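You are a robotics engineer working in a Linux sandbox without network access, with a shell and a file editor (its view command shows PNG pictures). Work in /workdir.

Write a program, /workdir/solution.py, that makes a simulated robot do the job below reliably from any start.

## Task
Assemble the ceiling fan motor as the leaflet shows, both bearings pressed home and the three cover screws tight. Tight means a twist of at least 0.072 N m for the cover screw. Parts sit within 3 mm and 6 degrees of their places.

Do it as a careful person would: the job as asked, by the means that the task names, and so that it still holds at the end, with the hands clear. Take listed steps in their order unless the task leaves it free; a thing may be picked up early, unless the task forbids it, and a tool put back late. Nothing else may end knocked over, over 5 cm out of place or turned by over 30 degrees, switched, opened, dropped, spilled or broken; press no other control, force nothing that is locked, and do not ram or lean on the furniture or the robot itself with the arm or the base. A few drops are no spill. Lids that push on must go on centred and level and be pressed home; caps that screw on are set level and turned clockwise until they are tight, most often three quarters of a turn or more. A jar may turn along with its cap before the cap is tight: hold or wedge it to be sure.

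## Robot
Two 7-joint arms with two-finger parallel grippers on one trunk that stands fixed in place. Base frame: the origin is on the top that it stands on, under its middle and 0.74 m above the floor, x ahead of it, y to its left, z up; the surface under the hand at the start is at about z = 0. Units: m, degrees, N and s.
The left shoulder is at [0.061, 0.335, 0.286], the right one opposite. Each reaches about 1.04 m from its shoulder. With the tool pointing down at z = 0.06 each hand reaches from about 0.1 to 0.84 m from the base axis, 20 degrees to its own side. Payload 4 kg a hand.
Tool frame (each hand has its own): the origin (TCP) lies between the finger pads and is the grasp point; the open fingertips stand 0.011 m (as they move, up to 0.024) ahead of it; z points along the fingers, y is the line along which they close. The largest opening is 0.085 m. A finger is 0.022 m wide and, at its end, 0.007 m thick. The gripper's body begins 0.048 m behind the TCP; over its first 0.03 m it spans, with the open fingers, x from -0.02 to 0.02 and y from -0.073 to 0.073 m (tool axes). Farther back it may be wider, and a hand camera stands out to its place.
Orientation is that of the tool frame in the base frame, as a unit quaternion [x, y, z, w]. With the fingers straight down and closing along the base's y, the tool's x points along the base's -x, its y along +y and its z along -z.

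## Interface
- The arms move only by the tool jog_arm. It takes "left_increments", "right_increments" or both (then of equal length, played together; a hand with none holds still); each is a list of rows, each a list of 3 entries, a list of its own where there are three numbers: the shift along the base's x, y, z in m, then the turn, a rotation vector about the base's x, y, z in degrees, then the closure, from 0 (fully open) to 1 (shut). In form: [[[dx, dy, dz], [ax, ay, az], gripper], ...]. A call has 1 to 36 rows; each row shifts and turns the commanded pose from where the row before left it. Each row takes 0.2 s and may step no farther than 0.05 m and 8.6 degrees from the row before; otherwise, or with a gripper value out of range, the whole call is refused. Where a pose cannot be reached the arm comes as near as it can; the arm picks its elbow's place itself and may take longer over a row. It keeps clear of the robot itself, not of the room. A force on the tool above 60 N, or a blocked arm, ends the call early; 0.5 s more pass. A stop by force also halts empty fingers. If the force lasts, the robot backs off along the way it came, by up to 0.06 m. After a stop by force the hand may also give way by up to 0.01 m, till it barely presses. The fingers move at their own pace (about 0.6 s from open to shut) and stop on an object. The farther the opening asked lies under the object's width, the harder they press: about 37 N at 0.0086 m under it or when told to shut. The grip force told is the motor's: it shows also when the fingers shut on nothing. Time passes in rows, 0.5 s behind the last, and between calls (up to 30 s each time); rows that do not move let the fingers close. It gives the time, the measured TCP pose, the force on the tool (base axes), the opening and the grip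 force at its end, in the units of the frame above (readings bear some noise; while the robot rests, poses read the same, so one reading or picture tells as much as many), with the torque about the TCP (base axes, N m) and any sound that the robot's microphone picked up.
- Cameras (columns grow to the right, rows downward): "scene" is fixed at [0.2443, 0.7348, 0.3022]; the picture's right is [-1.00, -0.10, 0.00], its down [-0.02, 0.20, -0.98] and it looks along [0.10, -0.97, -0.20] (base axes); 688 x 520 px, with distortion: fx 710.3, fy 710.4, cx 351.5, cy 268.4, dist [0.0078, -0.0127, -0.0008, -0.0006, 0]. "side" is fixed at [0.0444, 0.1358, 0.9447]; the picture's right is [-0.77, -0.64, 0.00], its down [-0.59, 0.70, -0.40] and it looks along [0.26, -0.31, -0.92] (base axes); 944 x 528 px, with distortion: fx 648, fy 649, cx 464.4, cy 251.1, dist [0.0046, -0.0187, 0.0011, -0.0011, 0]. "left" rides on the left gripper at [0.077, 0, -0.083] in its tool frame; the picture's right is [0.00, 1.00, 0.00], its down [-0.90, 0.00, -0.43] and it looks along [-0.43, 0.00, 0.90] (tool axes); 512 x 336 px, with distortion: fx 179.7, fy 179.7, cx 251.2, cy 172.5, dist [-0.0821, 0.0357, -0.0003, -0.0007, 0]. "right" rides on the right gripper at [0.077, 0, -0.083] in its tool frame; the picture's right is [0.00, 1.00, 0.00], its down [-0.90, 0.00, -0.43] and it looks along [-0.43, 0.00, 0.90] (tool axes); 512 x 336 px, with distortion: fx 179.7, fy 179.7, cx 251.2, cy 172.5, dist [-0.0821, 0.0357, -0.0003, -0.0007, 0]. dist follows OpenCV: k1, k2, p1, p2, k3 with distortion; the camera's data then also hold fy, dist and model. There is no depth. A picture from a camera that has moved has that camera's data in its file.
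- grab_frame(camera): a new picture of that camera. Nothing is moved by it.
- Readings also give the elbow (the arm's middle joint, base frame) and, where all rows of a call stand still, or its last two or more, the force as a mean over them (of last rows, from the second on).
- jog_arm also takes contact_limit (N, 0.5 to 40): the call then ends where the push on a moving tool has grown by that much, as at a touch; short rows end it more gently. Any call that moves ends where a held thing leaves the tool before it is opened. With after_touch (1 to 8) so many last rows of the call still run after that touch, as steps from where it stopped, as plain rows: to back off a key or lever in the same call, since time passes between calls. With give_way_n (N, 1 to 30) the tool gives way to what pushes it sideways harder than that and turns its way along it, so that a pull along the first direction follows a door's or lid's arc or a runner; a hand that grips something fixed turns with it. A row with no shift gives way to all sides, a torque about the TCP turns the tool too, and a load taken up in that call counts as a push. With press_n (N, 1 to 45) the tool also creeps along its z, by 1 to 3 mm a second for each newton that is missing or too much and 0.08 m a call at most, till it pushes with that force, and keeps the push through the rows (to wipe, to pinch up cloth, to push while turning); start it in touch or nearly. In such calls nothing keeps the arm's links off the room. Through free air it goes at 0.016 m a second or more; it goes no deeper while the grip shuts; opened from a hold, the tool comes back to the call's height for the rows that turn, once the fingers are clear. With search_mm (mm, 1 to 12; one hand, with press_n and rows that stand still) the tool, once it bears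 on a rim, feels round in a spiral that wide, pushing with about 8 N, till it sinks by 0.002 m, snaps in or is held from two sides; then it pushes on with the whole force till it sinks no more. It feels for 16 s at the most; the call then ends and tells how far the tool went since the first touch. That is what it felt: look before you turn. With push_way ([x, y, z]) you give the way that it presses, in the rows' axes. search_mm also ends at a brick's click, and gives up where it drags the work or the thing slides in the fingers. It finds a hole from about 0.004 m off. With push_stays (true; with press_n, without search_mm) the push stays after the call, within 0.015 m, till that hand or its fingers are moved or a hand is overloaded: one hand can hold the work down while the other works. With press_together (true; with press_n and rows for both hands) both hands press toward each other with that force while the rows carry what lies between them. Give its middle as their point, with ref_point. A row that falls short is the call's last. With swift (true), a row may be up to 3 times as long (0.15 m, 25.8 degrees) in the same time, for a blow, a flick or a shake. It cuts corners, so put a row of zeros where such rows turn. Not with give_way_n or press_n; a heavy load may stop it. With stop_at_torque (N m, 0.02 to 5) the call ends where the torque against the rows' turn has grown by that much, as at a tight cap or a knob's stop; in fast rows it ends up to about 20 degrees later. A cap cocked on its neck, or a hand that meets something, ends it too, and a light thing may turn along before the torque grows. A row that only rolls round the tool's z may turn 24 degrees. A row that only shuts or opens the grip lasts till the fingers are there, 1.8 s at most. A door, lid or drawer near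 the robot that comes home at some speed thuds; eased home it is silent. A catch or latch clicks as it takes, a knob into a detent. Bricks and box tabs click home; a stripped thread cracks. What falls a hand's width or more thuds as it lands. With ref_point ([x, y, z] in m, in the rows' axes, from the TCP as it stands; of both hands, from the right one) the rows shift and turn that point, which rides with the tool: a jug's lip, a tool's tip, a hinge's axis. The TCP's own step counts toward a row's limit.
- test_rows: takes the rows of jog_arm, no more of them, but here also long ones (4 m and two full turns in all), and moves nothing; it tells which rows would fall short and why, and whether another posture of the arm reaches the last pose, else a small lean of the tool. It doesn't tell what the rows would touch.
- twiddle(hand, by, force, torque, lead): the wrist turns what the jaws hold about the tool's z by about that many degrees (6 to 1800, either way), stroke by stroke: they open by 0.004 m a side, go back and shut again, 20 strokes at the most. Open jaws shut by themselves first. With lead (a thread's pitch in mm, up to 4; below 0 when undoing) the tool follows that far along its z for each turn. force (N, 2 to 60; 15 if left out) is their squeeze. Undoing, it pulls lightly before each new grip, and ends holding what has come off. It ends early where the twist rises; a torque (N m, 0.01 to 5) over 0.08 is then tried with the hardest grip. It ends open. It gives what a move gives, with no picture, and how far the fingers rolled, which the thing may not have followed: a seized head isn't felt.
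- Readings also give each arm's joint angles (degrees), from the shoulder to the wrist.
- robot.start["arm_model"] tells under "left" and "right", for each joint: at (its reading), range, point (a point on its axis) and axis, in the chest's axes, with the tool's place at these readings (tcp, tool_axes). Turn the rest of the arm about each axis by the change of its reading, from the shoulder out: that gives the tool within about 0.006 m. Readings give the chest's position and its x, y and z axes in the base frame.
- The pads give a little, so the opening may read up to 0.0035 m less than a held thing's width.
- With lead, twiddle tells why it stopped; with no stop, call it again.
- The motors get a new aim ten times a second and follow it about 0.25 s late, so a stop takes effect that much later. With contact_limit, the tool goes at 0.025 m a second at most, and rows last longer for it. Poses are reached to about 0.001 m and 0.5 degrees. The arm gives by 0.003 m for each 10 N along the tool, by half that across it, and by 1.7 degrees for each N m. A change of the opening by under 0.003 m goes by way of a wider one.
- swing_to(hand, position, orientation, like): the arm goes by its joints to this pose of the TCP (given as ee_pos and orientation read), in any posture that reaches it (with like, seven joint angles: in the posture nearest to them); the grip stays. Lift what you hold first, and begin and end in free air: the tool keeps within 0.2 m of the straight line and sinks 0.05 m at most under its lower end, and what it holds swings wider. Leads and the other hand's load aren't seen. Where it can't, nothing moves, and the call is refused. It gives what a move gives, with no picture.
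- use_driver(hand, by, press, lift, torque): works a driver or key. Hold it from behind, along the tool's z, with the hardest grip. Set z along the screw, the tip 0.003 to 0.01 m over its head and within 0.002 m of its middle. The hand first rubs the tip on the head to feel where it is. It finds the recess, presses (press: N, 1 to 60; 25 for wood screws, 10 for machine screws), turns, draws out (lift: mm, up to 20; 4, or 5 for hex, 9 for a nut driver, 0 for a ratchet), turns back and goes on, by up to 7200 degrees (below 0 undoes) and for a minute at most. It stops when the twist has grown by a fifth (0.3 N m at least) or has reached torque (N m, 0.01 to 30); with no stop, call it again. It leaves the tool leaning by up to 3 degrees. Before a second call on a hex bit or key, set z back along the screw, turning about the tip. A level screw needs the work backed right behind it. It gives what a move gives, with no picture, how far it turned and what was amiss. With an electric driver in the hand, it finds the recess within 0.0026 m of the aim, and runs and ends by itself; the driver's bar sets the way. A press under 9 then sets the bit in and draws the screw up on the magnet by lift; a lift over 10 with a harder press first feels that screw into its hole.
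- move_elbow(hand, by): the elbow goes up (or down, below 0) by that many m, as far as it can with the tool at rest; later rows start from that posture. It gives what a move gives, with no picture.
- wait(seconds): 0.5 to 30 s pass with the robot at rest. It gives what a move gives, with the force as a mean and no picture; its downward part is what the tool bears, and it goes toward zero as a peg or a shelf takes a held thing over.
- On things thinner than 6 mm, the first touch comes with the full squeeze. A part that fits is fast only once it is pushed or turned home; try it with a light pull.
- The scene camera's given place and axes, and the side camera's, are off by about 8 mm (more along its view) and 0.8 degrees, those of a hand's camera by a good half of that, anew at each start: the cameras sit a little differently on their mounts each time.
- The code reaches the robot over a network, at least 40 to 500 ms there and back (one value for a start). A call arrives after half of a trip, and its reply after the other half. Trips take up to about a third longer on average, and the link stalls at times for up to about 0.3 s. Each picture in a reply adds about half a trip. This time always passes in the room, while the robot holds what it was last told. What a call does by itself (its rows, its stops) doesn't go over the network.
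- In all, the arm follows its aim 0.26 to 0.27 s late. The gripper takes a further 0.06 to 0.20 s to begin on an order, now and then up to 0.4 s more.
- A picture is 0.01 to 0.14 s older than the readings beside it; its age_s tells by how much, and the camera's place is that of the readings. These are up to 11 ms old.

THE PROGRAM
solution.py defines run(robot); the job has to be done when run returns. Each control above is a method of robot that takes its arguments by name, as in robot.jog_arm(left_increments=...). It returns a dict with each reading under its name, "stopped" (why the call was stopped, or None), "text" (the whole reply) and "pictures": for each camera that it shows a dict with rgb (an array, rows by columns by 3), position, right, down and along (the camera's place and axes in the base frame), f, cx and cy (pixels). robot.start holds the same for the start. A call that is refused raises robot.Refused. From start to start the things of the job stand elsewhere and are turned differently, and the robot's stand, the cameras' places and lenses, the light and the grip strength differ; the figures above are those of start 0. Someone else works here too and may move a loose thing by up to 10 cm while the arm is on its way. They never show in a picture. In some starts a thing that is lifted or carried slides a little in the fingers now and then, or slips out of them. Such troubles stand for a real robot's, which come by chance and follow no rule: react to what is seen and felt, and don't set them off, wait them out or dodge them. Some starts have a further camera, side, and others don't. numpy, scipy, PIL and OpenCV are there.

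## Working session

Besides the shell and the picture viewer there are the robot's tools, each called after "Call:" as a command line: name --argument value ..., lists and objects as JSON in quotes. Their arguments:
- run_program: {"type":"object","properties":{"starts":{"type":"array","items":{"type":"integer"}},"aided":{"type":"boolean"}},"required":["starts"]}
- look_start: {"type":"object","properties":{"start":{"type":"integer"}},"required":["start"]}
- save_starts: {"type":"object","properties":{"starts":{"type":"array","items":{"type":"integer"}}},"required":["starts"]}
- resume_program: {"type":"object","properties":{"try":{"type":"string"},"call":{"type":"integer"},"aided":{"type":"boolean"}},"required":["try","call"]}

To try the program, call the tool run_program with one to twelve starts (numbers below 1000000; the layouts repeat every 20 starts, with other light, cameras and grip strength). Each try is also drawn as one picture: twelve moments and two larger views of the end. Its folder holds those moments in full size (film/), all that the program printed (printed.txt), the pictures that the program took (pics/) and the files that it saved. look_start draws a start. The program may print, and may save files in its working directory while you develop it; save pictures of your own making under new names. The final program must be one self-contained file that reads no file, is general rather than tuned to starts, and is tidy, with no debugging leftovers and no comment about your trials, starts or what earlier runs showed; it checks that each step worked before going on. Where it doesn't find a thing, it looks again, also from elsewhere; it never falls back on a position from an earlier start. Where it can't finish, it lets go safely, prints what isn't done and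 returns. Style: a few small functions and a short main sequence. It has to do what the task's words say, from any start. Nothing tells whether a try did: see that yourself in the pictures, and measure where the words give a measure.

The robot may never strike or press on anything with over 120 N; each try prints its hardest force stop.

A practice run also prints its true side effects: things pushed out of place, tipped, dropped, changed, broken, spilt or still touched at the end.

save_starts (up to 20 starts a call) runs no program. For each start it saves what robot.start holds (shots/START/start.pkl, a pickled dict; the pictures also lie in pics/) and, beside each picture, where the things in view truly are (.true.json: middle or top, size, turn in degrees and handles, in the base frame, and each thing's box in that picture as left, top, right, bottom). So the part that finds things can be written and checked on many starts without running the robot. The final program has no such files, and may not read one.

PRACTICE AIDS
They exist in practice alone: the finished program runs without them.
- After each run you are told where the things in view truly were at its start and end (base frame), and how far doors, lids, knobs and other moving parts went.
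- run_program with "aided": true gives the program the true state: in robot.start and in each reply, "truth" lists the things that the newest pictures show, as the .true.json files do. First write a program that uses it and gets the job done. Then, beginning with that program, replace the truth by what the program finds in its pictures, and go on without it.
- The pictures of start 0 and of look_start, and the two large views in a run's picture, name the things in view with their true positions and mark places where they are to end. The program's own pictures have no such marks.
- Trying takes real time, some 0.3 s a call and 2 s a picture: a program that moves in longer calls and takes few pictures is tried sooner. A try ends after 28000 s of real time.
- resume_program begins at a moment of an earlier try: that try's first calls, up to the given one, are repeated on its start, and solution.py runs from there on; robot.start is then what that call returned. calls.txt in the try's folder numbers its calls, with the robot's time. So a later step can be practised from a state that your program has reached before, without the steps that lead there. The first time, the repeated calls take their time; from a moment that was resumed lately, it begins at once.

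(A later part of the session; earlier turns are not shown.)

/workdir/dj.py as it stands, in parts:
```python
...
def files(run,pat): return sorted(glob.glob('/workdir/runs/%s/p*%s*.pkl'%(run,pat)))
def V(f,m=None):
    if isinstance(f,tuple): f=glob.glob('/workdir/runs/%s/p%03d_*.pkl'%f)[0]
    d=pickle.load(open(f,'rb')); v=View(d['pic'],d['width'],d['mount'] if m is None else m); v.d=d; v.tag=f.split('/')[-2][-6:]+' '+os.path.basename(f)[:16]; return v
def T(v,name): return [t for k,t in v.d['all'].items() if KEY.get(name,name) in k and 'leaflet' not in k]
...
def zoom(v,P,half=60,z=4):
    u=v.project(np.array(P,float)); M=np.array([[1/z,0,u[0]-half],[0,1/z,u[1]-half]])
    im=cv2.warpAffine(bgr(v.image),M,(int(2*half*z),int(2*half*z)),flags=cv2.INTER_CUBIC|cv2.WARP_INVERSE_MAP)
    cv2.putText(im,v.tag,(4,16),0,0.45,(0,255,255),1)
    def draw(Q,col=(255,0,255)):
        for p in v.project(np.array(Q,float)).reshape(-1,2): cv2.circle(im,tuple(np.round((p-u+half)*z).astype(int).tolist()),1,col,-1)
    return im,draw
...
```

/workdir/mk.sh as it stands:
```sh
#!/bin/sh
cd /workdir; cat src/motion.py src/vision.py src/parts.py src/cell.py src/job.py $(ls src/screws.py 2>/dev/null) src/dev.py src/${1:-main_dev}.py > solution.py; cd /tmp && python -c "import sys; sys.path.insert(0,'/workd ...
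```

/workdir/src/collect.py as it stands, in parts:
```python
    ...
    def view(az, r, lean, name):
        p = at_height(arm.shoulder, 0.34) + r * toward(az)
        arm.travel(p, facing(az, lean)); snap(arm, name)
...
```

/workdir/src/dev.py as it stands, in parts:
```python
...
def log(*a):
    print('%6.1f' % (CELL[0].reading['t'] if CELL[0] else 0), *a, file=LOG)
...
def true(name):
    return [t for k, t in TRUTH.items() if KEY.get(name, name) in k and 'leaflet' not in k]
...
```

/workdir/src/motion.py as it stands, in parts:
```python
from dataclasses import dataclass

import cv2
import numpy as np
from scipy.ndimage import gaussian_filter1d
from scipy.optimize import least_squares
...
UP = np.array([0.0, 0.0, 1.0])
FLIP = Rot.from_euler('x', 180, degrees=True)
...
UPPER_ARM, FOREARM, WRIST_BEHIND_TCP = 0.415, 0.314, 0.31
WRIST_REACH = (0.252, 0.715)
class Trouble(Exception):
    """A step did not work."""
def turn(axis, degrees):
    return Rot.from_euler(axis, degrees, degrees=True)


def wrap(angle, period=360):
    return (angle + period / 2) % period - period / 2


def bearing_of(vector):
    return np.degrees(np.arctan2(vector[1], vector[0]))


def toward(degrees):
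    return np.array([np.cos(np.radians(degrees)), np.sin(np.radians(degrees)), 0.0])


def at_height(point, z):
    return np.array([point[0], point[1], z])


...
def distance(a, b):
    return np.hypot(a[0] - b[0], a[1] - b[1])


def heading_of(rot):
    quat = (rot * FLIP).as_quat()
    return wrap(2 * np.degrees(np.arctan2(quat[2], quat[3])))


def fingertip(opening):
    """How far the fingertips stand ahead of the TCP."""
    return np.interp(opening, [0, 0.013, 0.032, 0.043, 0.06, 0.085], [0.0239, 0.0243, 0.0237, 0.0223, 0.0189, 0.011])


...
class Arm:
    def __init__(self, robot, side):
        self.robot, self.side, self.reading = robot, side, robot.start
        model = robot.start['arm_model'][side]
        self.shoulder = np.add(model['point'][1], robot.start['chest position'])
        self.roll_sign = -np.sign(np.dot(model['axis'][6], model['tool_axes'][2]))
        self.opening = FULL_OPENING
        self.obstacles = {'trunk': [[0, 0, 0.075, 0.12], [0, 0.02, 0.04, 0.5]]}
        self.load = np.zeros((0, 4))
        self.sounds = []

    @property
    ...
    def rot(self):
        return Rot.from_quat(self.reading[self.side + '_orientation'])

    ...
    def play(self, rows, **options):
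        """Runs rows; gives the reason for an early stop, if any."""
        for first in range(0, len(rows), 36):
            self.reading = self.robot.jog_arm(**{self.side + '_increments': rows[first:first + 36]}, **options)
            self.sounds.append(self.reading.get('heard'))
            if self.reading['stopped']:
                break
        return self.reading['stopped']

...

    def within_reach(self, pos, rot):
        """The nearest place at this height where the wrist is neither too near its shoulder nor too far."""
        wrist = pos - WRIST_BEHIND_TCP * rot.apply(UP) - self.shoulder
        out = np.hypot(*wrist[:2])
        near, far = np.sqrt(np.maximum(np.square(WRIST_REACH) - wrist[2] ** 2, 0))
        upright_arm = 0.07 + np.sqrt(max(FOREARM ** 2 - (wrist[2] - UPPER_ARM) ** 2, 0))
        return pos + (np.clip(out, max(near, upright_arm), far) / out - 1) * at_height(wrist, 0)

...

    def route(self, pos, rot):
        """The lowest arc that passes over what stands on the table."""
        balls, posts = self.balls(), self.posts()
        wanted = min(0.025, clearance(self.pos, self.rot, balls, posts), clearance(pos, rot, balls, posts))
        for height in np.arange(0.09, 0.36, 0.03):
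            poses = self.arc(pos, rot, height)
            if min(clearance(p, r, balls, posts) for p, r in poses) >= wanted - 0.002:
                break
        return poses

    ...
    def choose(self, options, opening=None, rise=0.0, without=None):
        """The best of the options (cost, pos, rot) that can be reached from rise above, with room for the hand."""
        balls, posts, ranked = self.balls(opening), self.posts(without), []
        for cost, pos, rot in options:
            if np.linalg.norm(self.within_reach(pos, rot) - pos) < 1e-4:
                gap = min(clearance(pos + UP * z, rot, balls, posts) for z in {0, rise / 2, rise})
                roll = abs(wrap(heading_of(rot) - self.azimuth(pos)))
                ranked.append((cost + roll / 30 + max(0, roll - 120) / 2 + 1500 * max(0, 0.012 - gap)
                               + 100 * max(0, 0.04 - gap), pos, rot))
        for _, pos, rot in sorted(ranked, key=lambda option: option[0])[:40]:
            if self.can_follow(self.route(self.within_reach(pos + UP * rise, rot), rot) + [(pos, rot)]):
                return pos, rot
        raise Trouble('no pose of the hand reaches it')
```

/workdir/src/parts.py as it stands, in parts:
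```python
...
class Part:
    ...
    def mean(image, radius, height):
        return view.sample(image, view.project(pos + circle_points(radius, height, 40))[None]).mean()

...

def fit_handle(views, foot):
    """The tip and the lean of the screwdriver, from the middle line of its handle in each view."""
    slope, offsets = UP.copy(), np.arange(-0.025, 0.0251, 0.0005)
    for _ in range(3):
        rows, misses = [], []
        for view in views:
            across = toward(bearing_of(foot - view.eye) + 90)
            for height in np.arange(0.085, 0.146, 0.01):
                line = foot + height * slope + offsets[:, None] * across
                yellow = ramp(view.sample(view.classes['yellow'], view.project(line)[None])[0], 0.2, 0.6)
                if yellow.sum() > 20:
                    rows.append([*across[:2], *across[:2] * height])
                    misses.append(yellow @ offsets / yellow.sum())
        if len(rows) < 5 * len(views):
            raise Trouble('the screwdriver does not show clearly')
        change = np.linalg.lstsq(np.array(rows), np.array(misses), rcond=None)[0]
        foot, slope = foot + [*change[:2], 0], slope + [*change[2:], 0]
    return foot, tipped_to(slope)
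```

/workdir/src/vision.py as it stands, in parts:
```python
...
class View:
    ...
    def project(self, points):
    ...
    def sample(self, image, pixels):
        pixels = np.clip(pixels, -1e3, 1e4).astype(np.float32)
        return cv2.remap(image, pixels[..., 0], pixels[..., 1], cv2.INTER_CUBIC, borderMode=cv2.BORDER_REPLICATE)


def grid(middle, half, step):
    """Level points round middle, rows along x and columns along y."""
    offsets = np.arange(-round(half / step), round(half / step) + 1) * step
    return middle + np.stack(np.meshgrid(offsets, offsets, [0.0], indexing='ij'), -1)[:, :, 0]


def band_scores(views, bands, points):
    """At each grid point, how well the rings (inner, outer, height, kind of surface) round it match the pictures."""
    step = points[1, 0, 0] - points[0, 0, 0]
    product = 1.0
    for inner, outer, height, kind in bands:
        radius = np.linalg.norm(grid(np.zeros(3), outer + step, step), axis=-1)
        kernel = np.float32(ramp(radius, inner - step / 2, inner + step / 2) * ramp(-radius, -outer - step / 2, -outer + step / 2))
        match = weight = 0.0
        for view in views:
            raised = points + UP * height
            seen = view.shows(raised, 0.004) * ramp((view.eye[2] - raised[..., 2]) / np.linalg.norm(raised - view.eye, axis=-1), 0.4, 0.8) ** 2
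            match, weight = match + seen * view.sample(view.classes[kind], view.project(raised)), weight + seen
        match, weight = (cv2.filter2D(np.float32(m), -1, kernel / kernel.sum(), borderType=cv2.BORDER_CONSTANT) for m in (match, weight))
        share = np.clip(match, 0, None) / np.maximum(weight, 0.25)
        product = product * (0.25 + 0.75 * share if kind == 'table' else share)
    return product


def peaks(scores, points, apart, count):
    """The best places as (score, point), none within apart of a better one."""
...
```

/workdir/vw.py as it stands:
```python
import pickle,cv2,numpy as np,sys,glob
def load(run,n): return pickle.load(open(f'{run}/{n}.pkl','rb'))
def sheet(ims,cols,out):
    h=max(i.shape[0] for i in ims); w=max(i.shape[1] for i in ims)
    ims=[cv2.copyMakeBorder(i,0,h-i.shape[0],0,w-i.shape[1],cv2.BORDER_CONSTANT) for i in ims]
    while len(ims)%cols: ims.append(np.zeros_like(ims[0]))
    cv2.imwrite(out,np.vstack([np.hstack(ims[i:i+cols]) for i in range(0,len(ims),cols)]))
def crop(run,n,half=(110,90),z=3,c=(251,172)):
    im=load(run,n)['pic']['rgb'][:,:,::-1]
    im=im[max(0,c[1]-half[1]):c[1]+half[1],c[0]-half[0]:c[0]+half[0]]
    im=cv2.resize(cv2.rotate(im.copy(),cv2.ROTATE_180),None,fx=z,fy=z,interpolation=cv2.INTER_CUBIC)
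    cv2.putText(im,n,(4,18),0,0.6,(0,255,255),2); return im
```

Call:
run_program --starts '[27]'

```text
start 27: the program ran to its end; ended at 52 s after 19 calls; force stops 0; side effects: none; picture: runs/016_start27/film.png
truly, at the start (base frame, m): rotor ring middle [0.172, -0.599, 0.009], turned -20.0 degrees; wound stator middle [0.437, -0.606, 0.061], turned -104.0 degrees; upper motor cover middle [0.363, -0.123, 0.021], turned -84.0 degrees; grey dust seal middle [0.178, -0.37, 0.005], turned -19.0 degrees; small black bearing middle [0.191, -0.255, 0.005], turned 157.0 degrees; large red bearing middle [0.181, -0.124, 0.006], turned 11.0 degrees; cover screw middle [0.505, -0.335, 0.041], turned -90.0 degrees; cover screw middle [0.505, -0.365, 0.041], turned -90.0 degrees; cover screw middle [0.505, -0.395, 0.041], turned -90.0 degrees; yellow screwdriver middle [0.505, -0.428, 0.083], turned -90.0 degrees; ceiling fan motor leaflet middle [0.637, -0.38, 0.133], turned -90.0 degrees; stator block middle [0.437, -0.606, 0.008], turned -104.0 degrees; lower motor cover middle [0.36, -0.38, 0.018], turned -90.0 degrees; yellow sleeve middle [0.32, 0.01, 0.03], turned -90.0 degrees; black sleeve middle [0.32, 0.05, 0.03], turned -90.0 degrees; red sleeve middle [0.32, 0.09, 0.03], turned -90.0 degrees
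truly, at the end (base frame, m): rotor ring middle [0.172, -0.599, 0.009], turned -20.0 degrees; wound stator middle [0.437, -0.606, 0.061], turned -104.0 degrees; upper motor cover middle [0.363, -0.123, 0.021], turned -84.0 degrees; grey dust seal middle [0.178, -0.37, 0.005], turned -19.0 degrees; small black bearing middle [0.191, -0.255, 0.005], turned 157.0 degrees; large red bearing middle [0.181, -0.124, 0.006], turned 11.0 degrees; cover screw middle [0.505, -0.365, 0.041], turned -90.0 degrees; cover screw middle [0.505, -0.395, 0.041], turned -90.0 degrees; yellow screwdriver middle [0.505, -0.428, 0.083], turned -90.0 degrees; ceiling fan motor leaflet middle [0.637, -0.38, 0.133], turned -90.0 degrees; lower motor cover middle [0.36, -0.38, 0.018], turned -90.0 degrees; stator block middle [0.437, -0.606, 0.008], turned -104.0 degrees; large stator middle [0.36, 0.27, 0.061], turned -90.0 degrees; stator leaflet middle [0.634, 0.27, 0.133], turned -90.0 degrees; blue sleeve middle [0.32, 0.13, 0.03], turned -90.0 degrees; red sleeve middle [0.32, 0.09, 0.03], turned -90.0 degrees
[0.505, -0.428, 0.3] 0 miss [-0.6  0.8  0.4] tilt 0.3 [-6.4, 20.3, 8.7, 82.8, -3.0, 76.9, 15.3] [0.205, -0.3529, 0.6813]  t 17.1
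[0.2855, -0.38, 0.3] 0 miss [-0.2  1.2  0.2] tilt 0.1 [-4.7, -9.8, 6.4, 116.6, 1.1, 73.3, 10.8] [-0.0133, -0.3312, 0.7008]  t 19.6
[0.2855, -0.38, 0.19] 0 miss [-0.2 -1.4 -0.2] tilt 0.3 [-5.5, -0.8, 7.7, 132.0, 0.1, 49.0, 13.1] [0.0546, -0.3365, 0.7104]  t 20.9
[0.2855, -0.38, 0.19] 120 miss [ 1.2 -0.7 -0.4] tilt 0.5 [-4.2, -0.5, 8.8, 131.7, -0.1, 49.2, 133.6] [0.0602, -0.3344, 0.7066]  t 24.8
[0.2855, -0.38, 0.19] 0 miss [-0.4 -1.  -0.6] tilt 0.2 [-5.9, -0.8, 7.1, 132.1, 0.2, 48.9, 12.7] [0.0531, -0.3321, 0.7063]  t 28.8
[0.2855, -0.38, 0.19] -140 miss [ 0.4  2.  -0.3] tilt 0.3 [-7.4, -0.6, 4.6, 131.9, 0.3, 49.0, -128.5] [0.0531, -0.3321, 0.7063]  t 33.1
[0.2855, -0.38, 0.19] 0 miss [-0.1 -0.2 -0.8] tilt 0.2 [-6.0, -0.7, 6.8, 132.1, 0.2, 48.8, 12.9] [0.0531, -0.3321, 0.7063]  t 37.4
[0.2855, -0.37, 0.19] 0 miss [0.1 0.2 0.6] tilt 0.4 [-4.7, -1.4, 5.2, 132.5, 0.5, 48.7, 9.2] [0.0514, -0.3358, 0.7053]  t 38.3
[0.2855, -0.39, 0.19] 0 miss [-0.5  0.1  0.5] tilt 0.5 [-7.4, -0.7, 8.4, 131.8, -0.5, 49.1, 16.3] [0.0561, -0.3351, 0.7067]  t 39.2
[0.2855, -0.38, 0.3] 0 miss [-2.3 -0.5 -1.5] tilt 0.2 [-5.9, -10.1, 5.8, 117.1, 1.1, 72.8, 11.4] [-0.0142, -0.3258, 0.702]  t 40.5
[0.397, -0.445, 0.3] 0 miss [1.  0.9 0.9] tilt 0.0 [-9.1, 7.5, 11.2, 99.7, -1.5, 73.0, 20.7] [0.1144, -0.3413, 0.7034]  t 42.6
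[0.397, -0.445, 0.19] 0 miss [ 1.  -0.3  0.4] tilt 0.1 [-10.3, 14.9, 10.7, 113.0, -3.4, 52.5, 22.9] [0.1643, -0.3539, 0.6904]  t 44.0
[0.397, -0.445, 0.3] 0 miss [ 1.  -0.6 -2.1] tilt 0.1 [-9.5, 7.8, 11.1, 100.0, -1.6, 72.5, 20.5] [0.1192, -0.3457, 0.7022]  t 46.1
[0.2855, -0.38, 0.3] 0 miss [-1.3  0.4 -0.4] tilt 0.5 [-5.4, -10.4, 5.8, 117.1, 1.3, 72.7, 10.8] [-0.0148, -0.3283, 0.7001]  t 47.4
[0.397, -0.315, 0.3] 0 miss [ 2.1 -2.4 -0.5] tilt 0.5 [0.7, 5.6, -0.9, 102.1, -0.4, 72.5, -1.2] [0.1016, -0.3353, 0.7044]  t 49.5
[0.505, -0.428, 0.3] 0 miss [-0.5  3.4  1.8] tilt 0.3 [-9.0, 20.5, 4.5, 82.2, -1.4, 77.4, 13.4] [0.2043, -0.3578, 0.6824]  t 51.8
```

```bash
cd /workdir; cat > mv.py <<'EOF'
from dj import *
run=sys.argv[1]
for d in sorted(glob.glob('runs/%s_*'%run),key=lambda s:int(s.split('start')[1])):
    last={}; out=[]
    for f in sorted(glob.glob(d+'/p*.pkl')):
        D=pickle.load(open(f,'rb'))
        for k,t in D['all'].items():
            if 'cover screw' in k: continue
            c=np.array(t['centre'])
            if k in last and 0.02<np.linalg.norm(c-last[k])and abs(c[2]-last[k][2])<0.008 and t['foot_top_z'][0]<0.01 : out.append('%s %.0fmm @%s'%(k[:12],1000*np.linalg.norm(c-last[k]),os.path.basename(f)[:22]))
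            last[k]=c
    print(d.split('start')[1],out)
EOF
python mv.py 015
```

```text
0 []
22 []
23 []
24 []
26 []
27 []
30 []
32 ['small black  79mm @p018_inspect_find_pick']
34 []
37 []
38 []
39 []
```

```bash
cd /workdir; cat > mv.py <<'EOF'
from dj import *
import json
run=sys.argv[1]
for d in sorted(glob.glob('runs/%s_*'%run),key=lambda s:int(s.split('start')[1])):
    s=int(d.split('start')[1]); last={}; out=[]
    for f in glob.glob('shots/%d/pics/*.true.json'%(s%20)):
        j=json.load(open(f)); j=j if isinstance(j,list) else j.get('things',j)
        for t in j: last[t['name']]=np.array(t['centre'])
    if 'wound stator' in last and 'stator block' in last: out.append('st-bl %.0f'%(1000*distance(last['wound stator'],last['stator block'])))
    for f in sorted(glob.glob(d+'/p*.pkl')):
        D=pickle.load(open(f,'rb'))
        for k,t in D['all'].items():
            if 'cover screw' in k or 'leaflet' in k: continue
            c=np.array(t['centre'])
            if k in last and 0.015<distance(c,last[k])and abs(c[2]-last[k][2])<0.012 and t['foot_top_z'][0]<0.01 : out.append('%s %.0fmm @%s'%(k[:12],1000*distance(c,last[k]),os.path.basename(f)[:14]))
            last[k]=c
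    print(s,out)
EOF
python mv.py 015
```

```text
0 ['st-bl 0']
22 []
23 []
24 ['st-bl 87']
26 []
27 ['st-bl 0']
30 ['st-bl 80']
32 ['st-bl 69', 'small black  79mm @p018_inspect_f']
34 []
37 []
38 ['st-bl 0']
39 ['st-bl 82']
```

```bash
cd /workdir; mkdir -p old && cp -r src old/src015; python - <<'EOF'
import re
p='src/motion.py'; s=open(p).read()
s=s.replace("from dataclasses import dataclass\n","from contextlib import suppress\nfrom dataclasses import dataclass\nfrom functools import partial\n")
s=s.replace("""        self.sounds = []
""","""        self.variation = 0
""").replace("""            self.sounds.append(self.reading.get('heard'))
""","")
a=s.index("    def within_reach"); b=s.index("    def route")
s=s[:a]+'''    def within_reach(self, pos, rot, easy=False):
        """The nearest place at this height that the wrist reaches; with easy, without the upper arm leaning back."""
        wrist = pos - WRIST_BEHIND_TCP * rot.apply(UP) - self.shoulder
        near, far = np.sqrt(np.maximum(np.square(WRIST_REACH) - wrist[2] ** 2, 0))
        if easy:
            near = max(near, 0.07 + np.sqrt(max(FOREARM ** 2 - (wrist[2] - UPPER_ARM) ** 2, 0)))
        out = np.hypot(*wrist[:2])
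        return pos + (np.clip(out, near, far) / out - 1) * at_height(wrist, 0)

    def arc(self, pos, rot, height):
        """Poses that lead up to height, round the shoulder, and down to the goal, the wrist roll within its range."""
        def polar(p, r, roll):
            heading, azimuth = heading_of(r), self.azimuth(p)
            tilt = (turn('z', -heading) * r * FLIP).as_rotvec(degrees=True)
            return np.r_[distance(p, self.shoulder), azimuth, p[2], roll + wrap(heading - azimuth - roll), tilt]

        start = polar(self.pos, self.rot, self.roll_sign * self.reading[self.side + '_joint angles'][6])
        goal = polar(pos, rot, 0)
        keys = [start, start.copy(), goal.copy(), goal]
        keys[1][2], keys[2][2] = max(height, start[2]), max(height, goal[2])
        poses = [(self.pos, self.rot)]
        for a, b in zip(keys, keys[1:]):
            d = b - a
            length = np.linalg.norm([d[0], np.radians(d[1]) * max(a[0], b[0]), d[2]])
            count = int(np.ceil(max(length / 0.04, np.linalg.norm([d[1] + d[3], *d[4:]]) / 7.5)))
            for q in np.linspace(a, b, count + 1)[1:]:
                r = turn('z', q[1] + q[3]) * Rot.from_rotvec(q[4:], degrees=True) * FLIP
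                p = self.within_reach(at_height(self.shoulder, q[2]) + q[0] * toward(q[1]), r, easy=abs(d[1]) > 15)
                poses += straight(poses[-1][0], p, r)
        return poses[1:] + straight(poses[-1][0], pos, rot)

'''+s[b:]
s=s.replace('''def fingertip(opening):''','''def straight(start, end, rot):
    return [(pos, rot) for pos in np.linspace(start, end, int(np.linalg.norm(end - start) / 0.045) + 2)[1:]]


def fingertip(opening):''')
s=s.replace("""                roll = abs(wrap(heading_of(rot) - self.azimuth(pos)))
                ranked.append((cost + roll / 30 + max(0, roll - 120) / 2 + 1500 * max(0, 0.012 - gap)
                               + 100 * max(0, 0.04 - gap), pos, rot))""","""                roll = wrap(heading_of(rot) - self.azimuth(pos))
                cost += abs(roll - self.variation) / 30 + max(0, abs(roll) - 120) / 2
                cost += 150 * distance(self.within_reach(pos, rot, easy=True), pos)
                ranked.append((cost + 1500 * max(0, 0.012 - gap) + 100 * max(0, 0.04 - gap), pos, rot))""")
open(p,'w').write(s)
EOF
cat > t19.py <<'EOF'
from dj import *
ims=[]
for s in (0,23,26,38):
    for f in files('015_start%d'%s,'take_driver')[3:4]+files('015_start%d'%s,'find_screw')[2:]:
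        v=V(f); c=v.d['centre']; k=v.d['kit']
        im,draw=zoom(v,c+0.145*toward(k)+UP*0.041,half=66,z=3); ims.append(im)
sheet(ims,4,'v/a.png')
EOF
python t19.py
```

```text
(no output)
```

View /workdir/v/a.png

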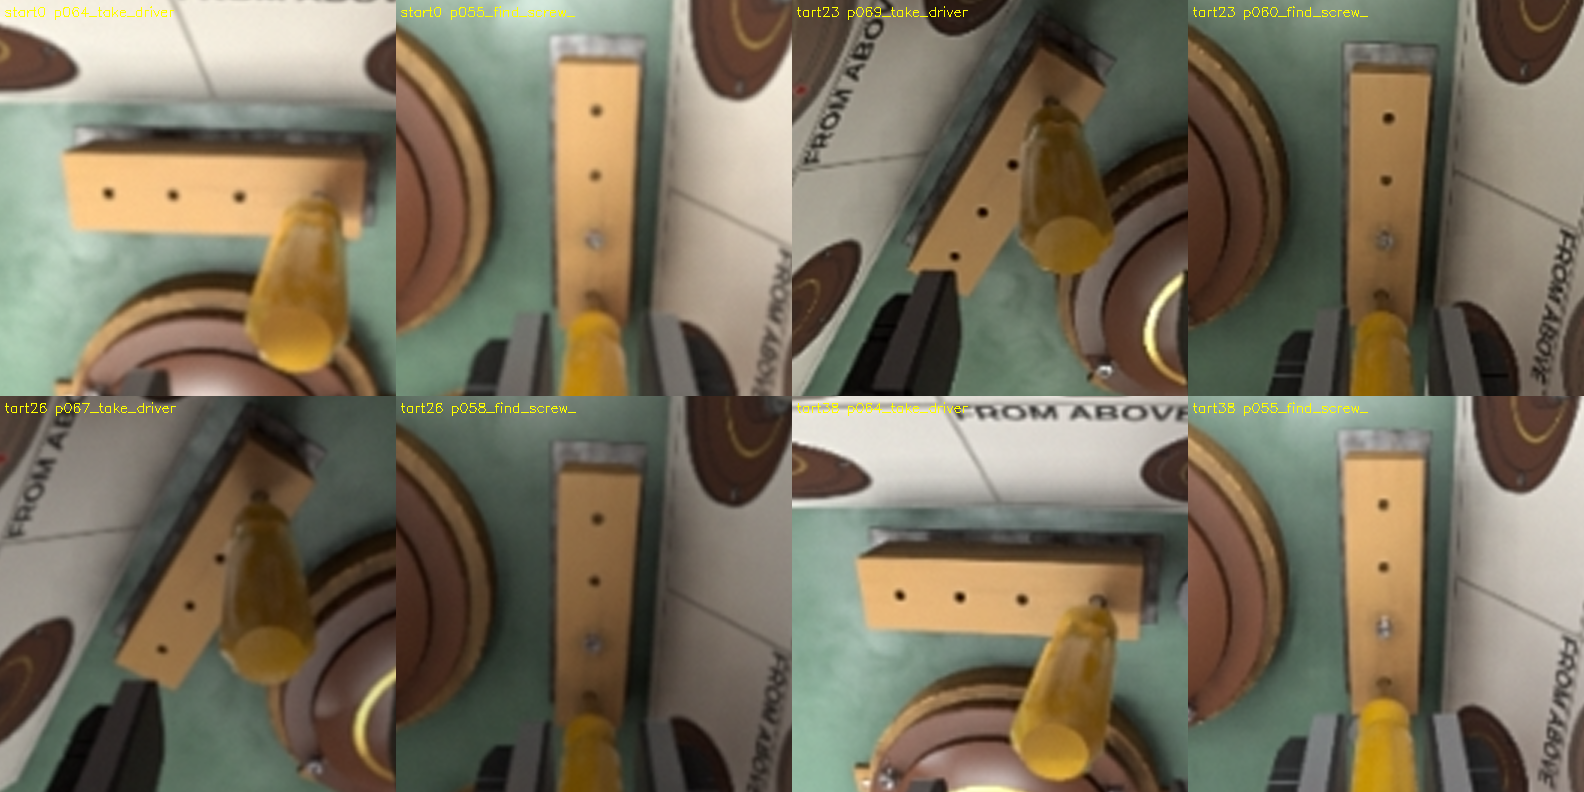

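```bash
cd /workdir; python - <<'EOF'
p='src/parts.py'; s=open(p).read()
a=s.index("def fit_handle")
s=s[:a]+'''def fit_holder(view, slots):
    """The screwdriver's hole in the block, in line with the three empty screw holes that lie near slots."""
    found = []
    for slot in slots:
        points = grid(slot, 0.016, 0.00025)
        light = lightness(view, points)
        dark = gaussian_filter(light, 12) - gaussian_filter(light, 5)
        found.append(peaks(dark * (np.linalg.norm(points - slot, axis=-1) < 0.01), points, 0, 1)[0][1])
    first, middle, last = found
    if abs(distance(first, last) - 0.06) > 0.002 or distance(first + last, 2 * middle) > 0.002:
        raise Trouble('the holes in the block do not show')
    return np.mean(found, 0) + 0.063 * toward(bearing_of(last - first))


def fit_tip(view, reach):
    """The screwdriver's tip in the tool frame, where its dark end stands out against the wood of the block."""
    points = grid(UP * reach, 0.018, 0.0005)
    light = gaussian_filter(lightness(view, view.tool_pos + points @ view.tool_rot.as_matrix().T), (1.5, 2.5))
    edge = np.roll(light, -2, 0) - np.roll(light, 2, 0)
    edge -= np.maximum(np.roll(edge, 12, 1), np.roll(edge, -12, 1))
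    strength, end = peaks(edge[12:-12, 30:-30], points[12:-12, 30:-30], 0, 1)[0]
    if strength < 0.04:
        raise Trouble('the tip of the screwdriver does not show')
    return end - [0.001, 0, 0]
'''
open(p,'w').write(s)
p='src/vision.py'; s=open(p).read()
s=s.replace('''def band_scores(''','''def lightness(view, points):
    return np.log(np.maximum(view.sample(view.tones, view.project(points))[..., 0], 0) + 5)


def band_scores(''')
open(p,'w').write(s)
p='src/motion.py'; s=open(p).read()
s=s.replace("import gaussian_filter1d","import gaussian_filter, gaussian_filter1d")
open(p,'w').write(s)
EOF
cat > t19.py <<'EOF'
from dj import *
ims=[]
for s in (0,23,24,26,30,32,37,38):
    fs=files('015_start%d'%s,'take_driver'); v=V(fs[3]); c=v.d['centre']; k=v.d['kit']
    kt=45 if k>20 else 0; lo=np.array({0:[0.36,-0.13,0] if s==38 else [0.36,-0.08,0],45:[0.5233,-0.297,0]}[kt])
    try:
        h=fit_holder(v,[c+0.145*toward(k)+a*toward(k+90)+UP*0.041 for a in (0.045,0.015,-0.015)])
        print(s,'holder',h,np.round(1000*turn('z',-kt).apply(h-lo),1))
    except Trouble as e: print(s,e)
    for f in fs[4:]+files('015_start%d'%s,'put_driver'):
        v=V(f); t=T(v,'screwdriver')[0]; m=v.tool_rot.inv().apply(t['centre']-v.tool_pos); reach=m[2]+0.0785
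        try: tip=fit_tip(v,reach)
        except Trouble as e: print(e); tip=UP*reach
        print('   tip',np.round(1000*tip,1),'mid',np.round(1000*m,1)); P=v.tool_pos+v.tool_rot.apply(tip)
        im,draw=zoom(v,v.tool_pos+v.tool_rot.apply(UP*reach),half=20,z=7); draw([P]); ims.append(im)
sheet(ims,5,'v/a.png')
EOF
python t19.py
```

```text
0 holder [ 0.5046 -0.1275  0.041 ] [144.6 -47.5  41. ]
   tip [  4.    1.  130.3] mid [ 3.5  0.4 51.8]
   tip [ -6.    0.  131.4] mid [ 0.6  0.4 52.9]
23 holder [ 0.6593 -0.2281  0.041 ] [144.9 -47.5  41. ]
   tip [  9.5  -1.  150. ] mid [ 1.2 -0.7 71.5]
24 holder [ 0.5057 -0.128   0.041 ] [145.7 -48.   41. ]
   tip [  9.5   3.  130.3] mid [ 2.6  0.3 51.8]
26 holder [ 0.6603 -0.2279  0.041 ] [145.7 -48.   41. ]
   tip [  6.5  -2.  143.7] mid [ 2.   0.2 65.2]
30 holder [ 0.5046 -0.1282  0.041 ] [144.6 -48.2  41. ]
   tip [  2.    1.  131.3] mid [ 3.9  0.2 52.8]
32 holder [ 0.5056 -0.1273  0.041 ] [145.6 -47.3  41. ]
   tip [  4.5   1.5 132.3] mid [ 2.6  0.8 53.8]
37 holder [ 0.6603 -0.2274  0.041 ] [146.1 -47.7  41. ]
   tip [  3.   -1.5 131.1] mid [ 1.8  0.2 52.6]
38 holder [ 0.5053 -0.1779  0.041 ] [145.3 -47.9  41. ]
   tip [  6.    0.5 131.8] mid [ 3.9  0.1 53.3]
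```

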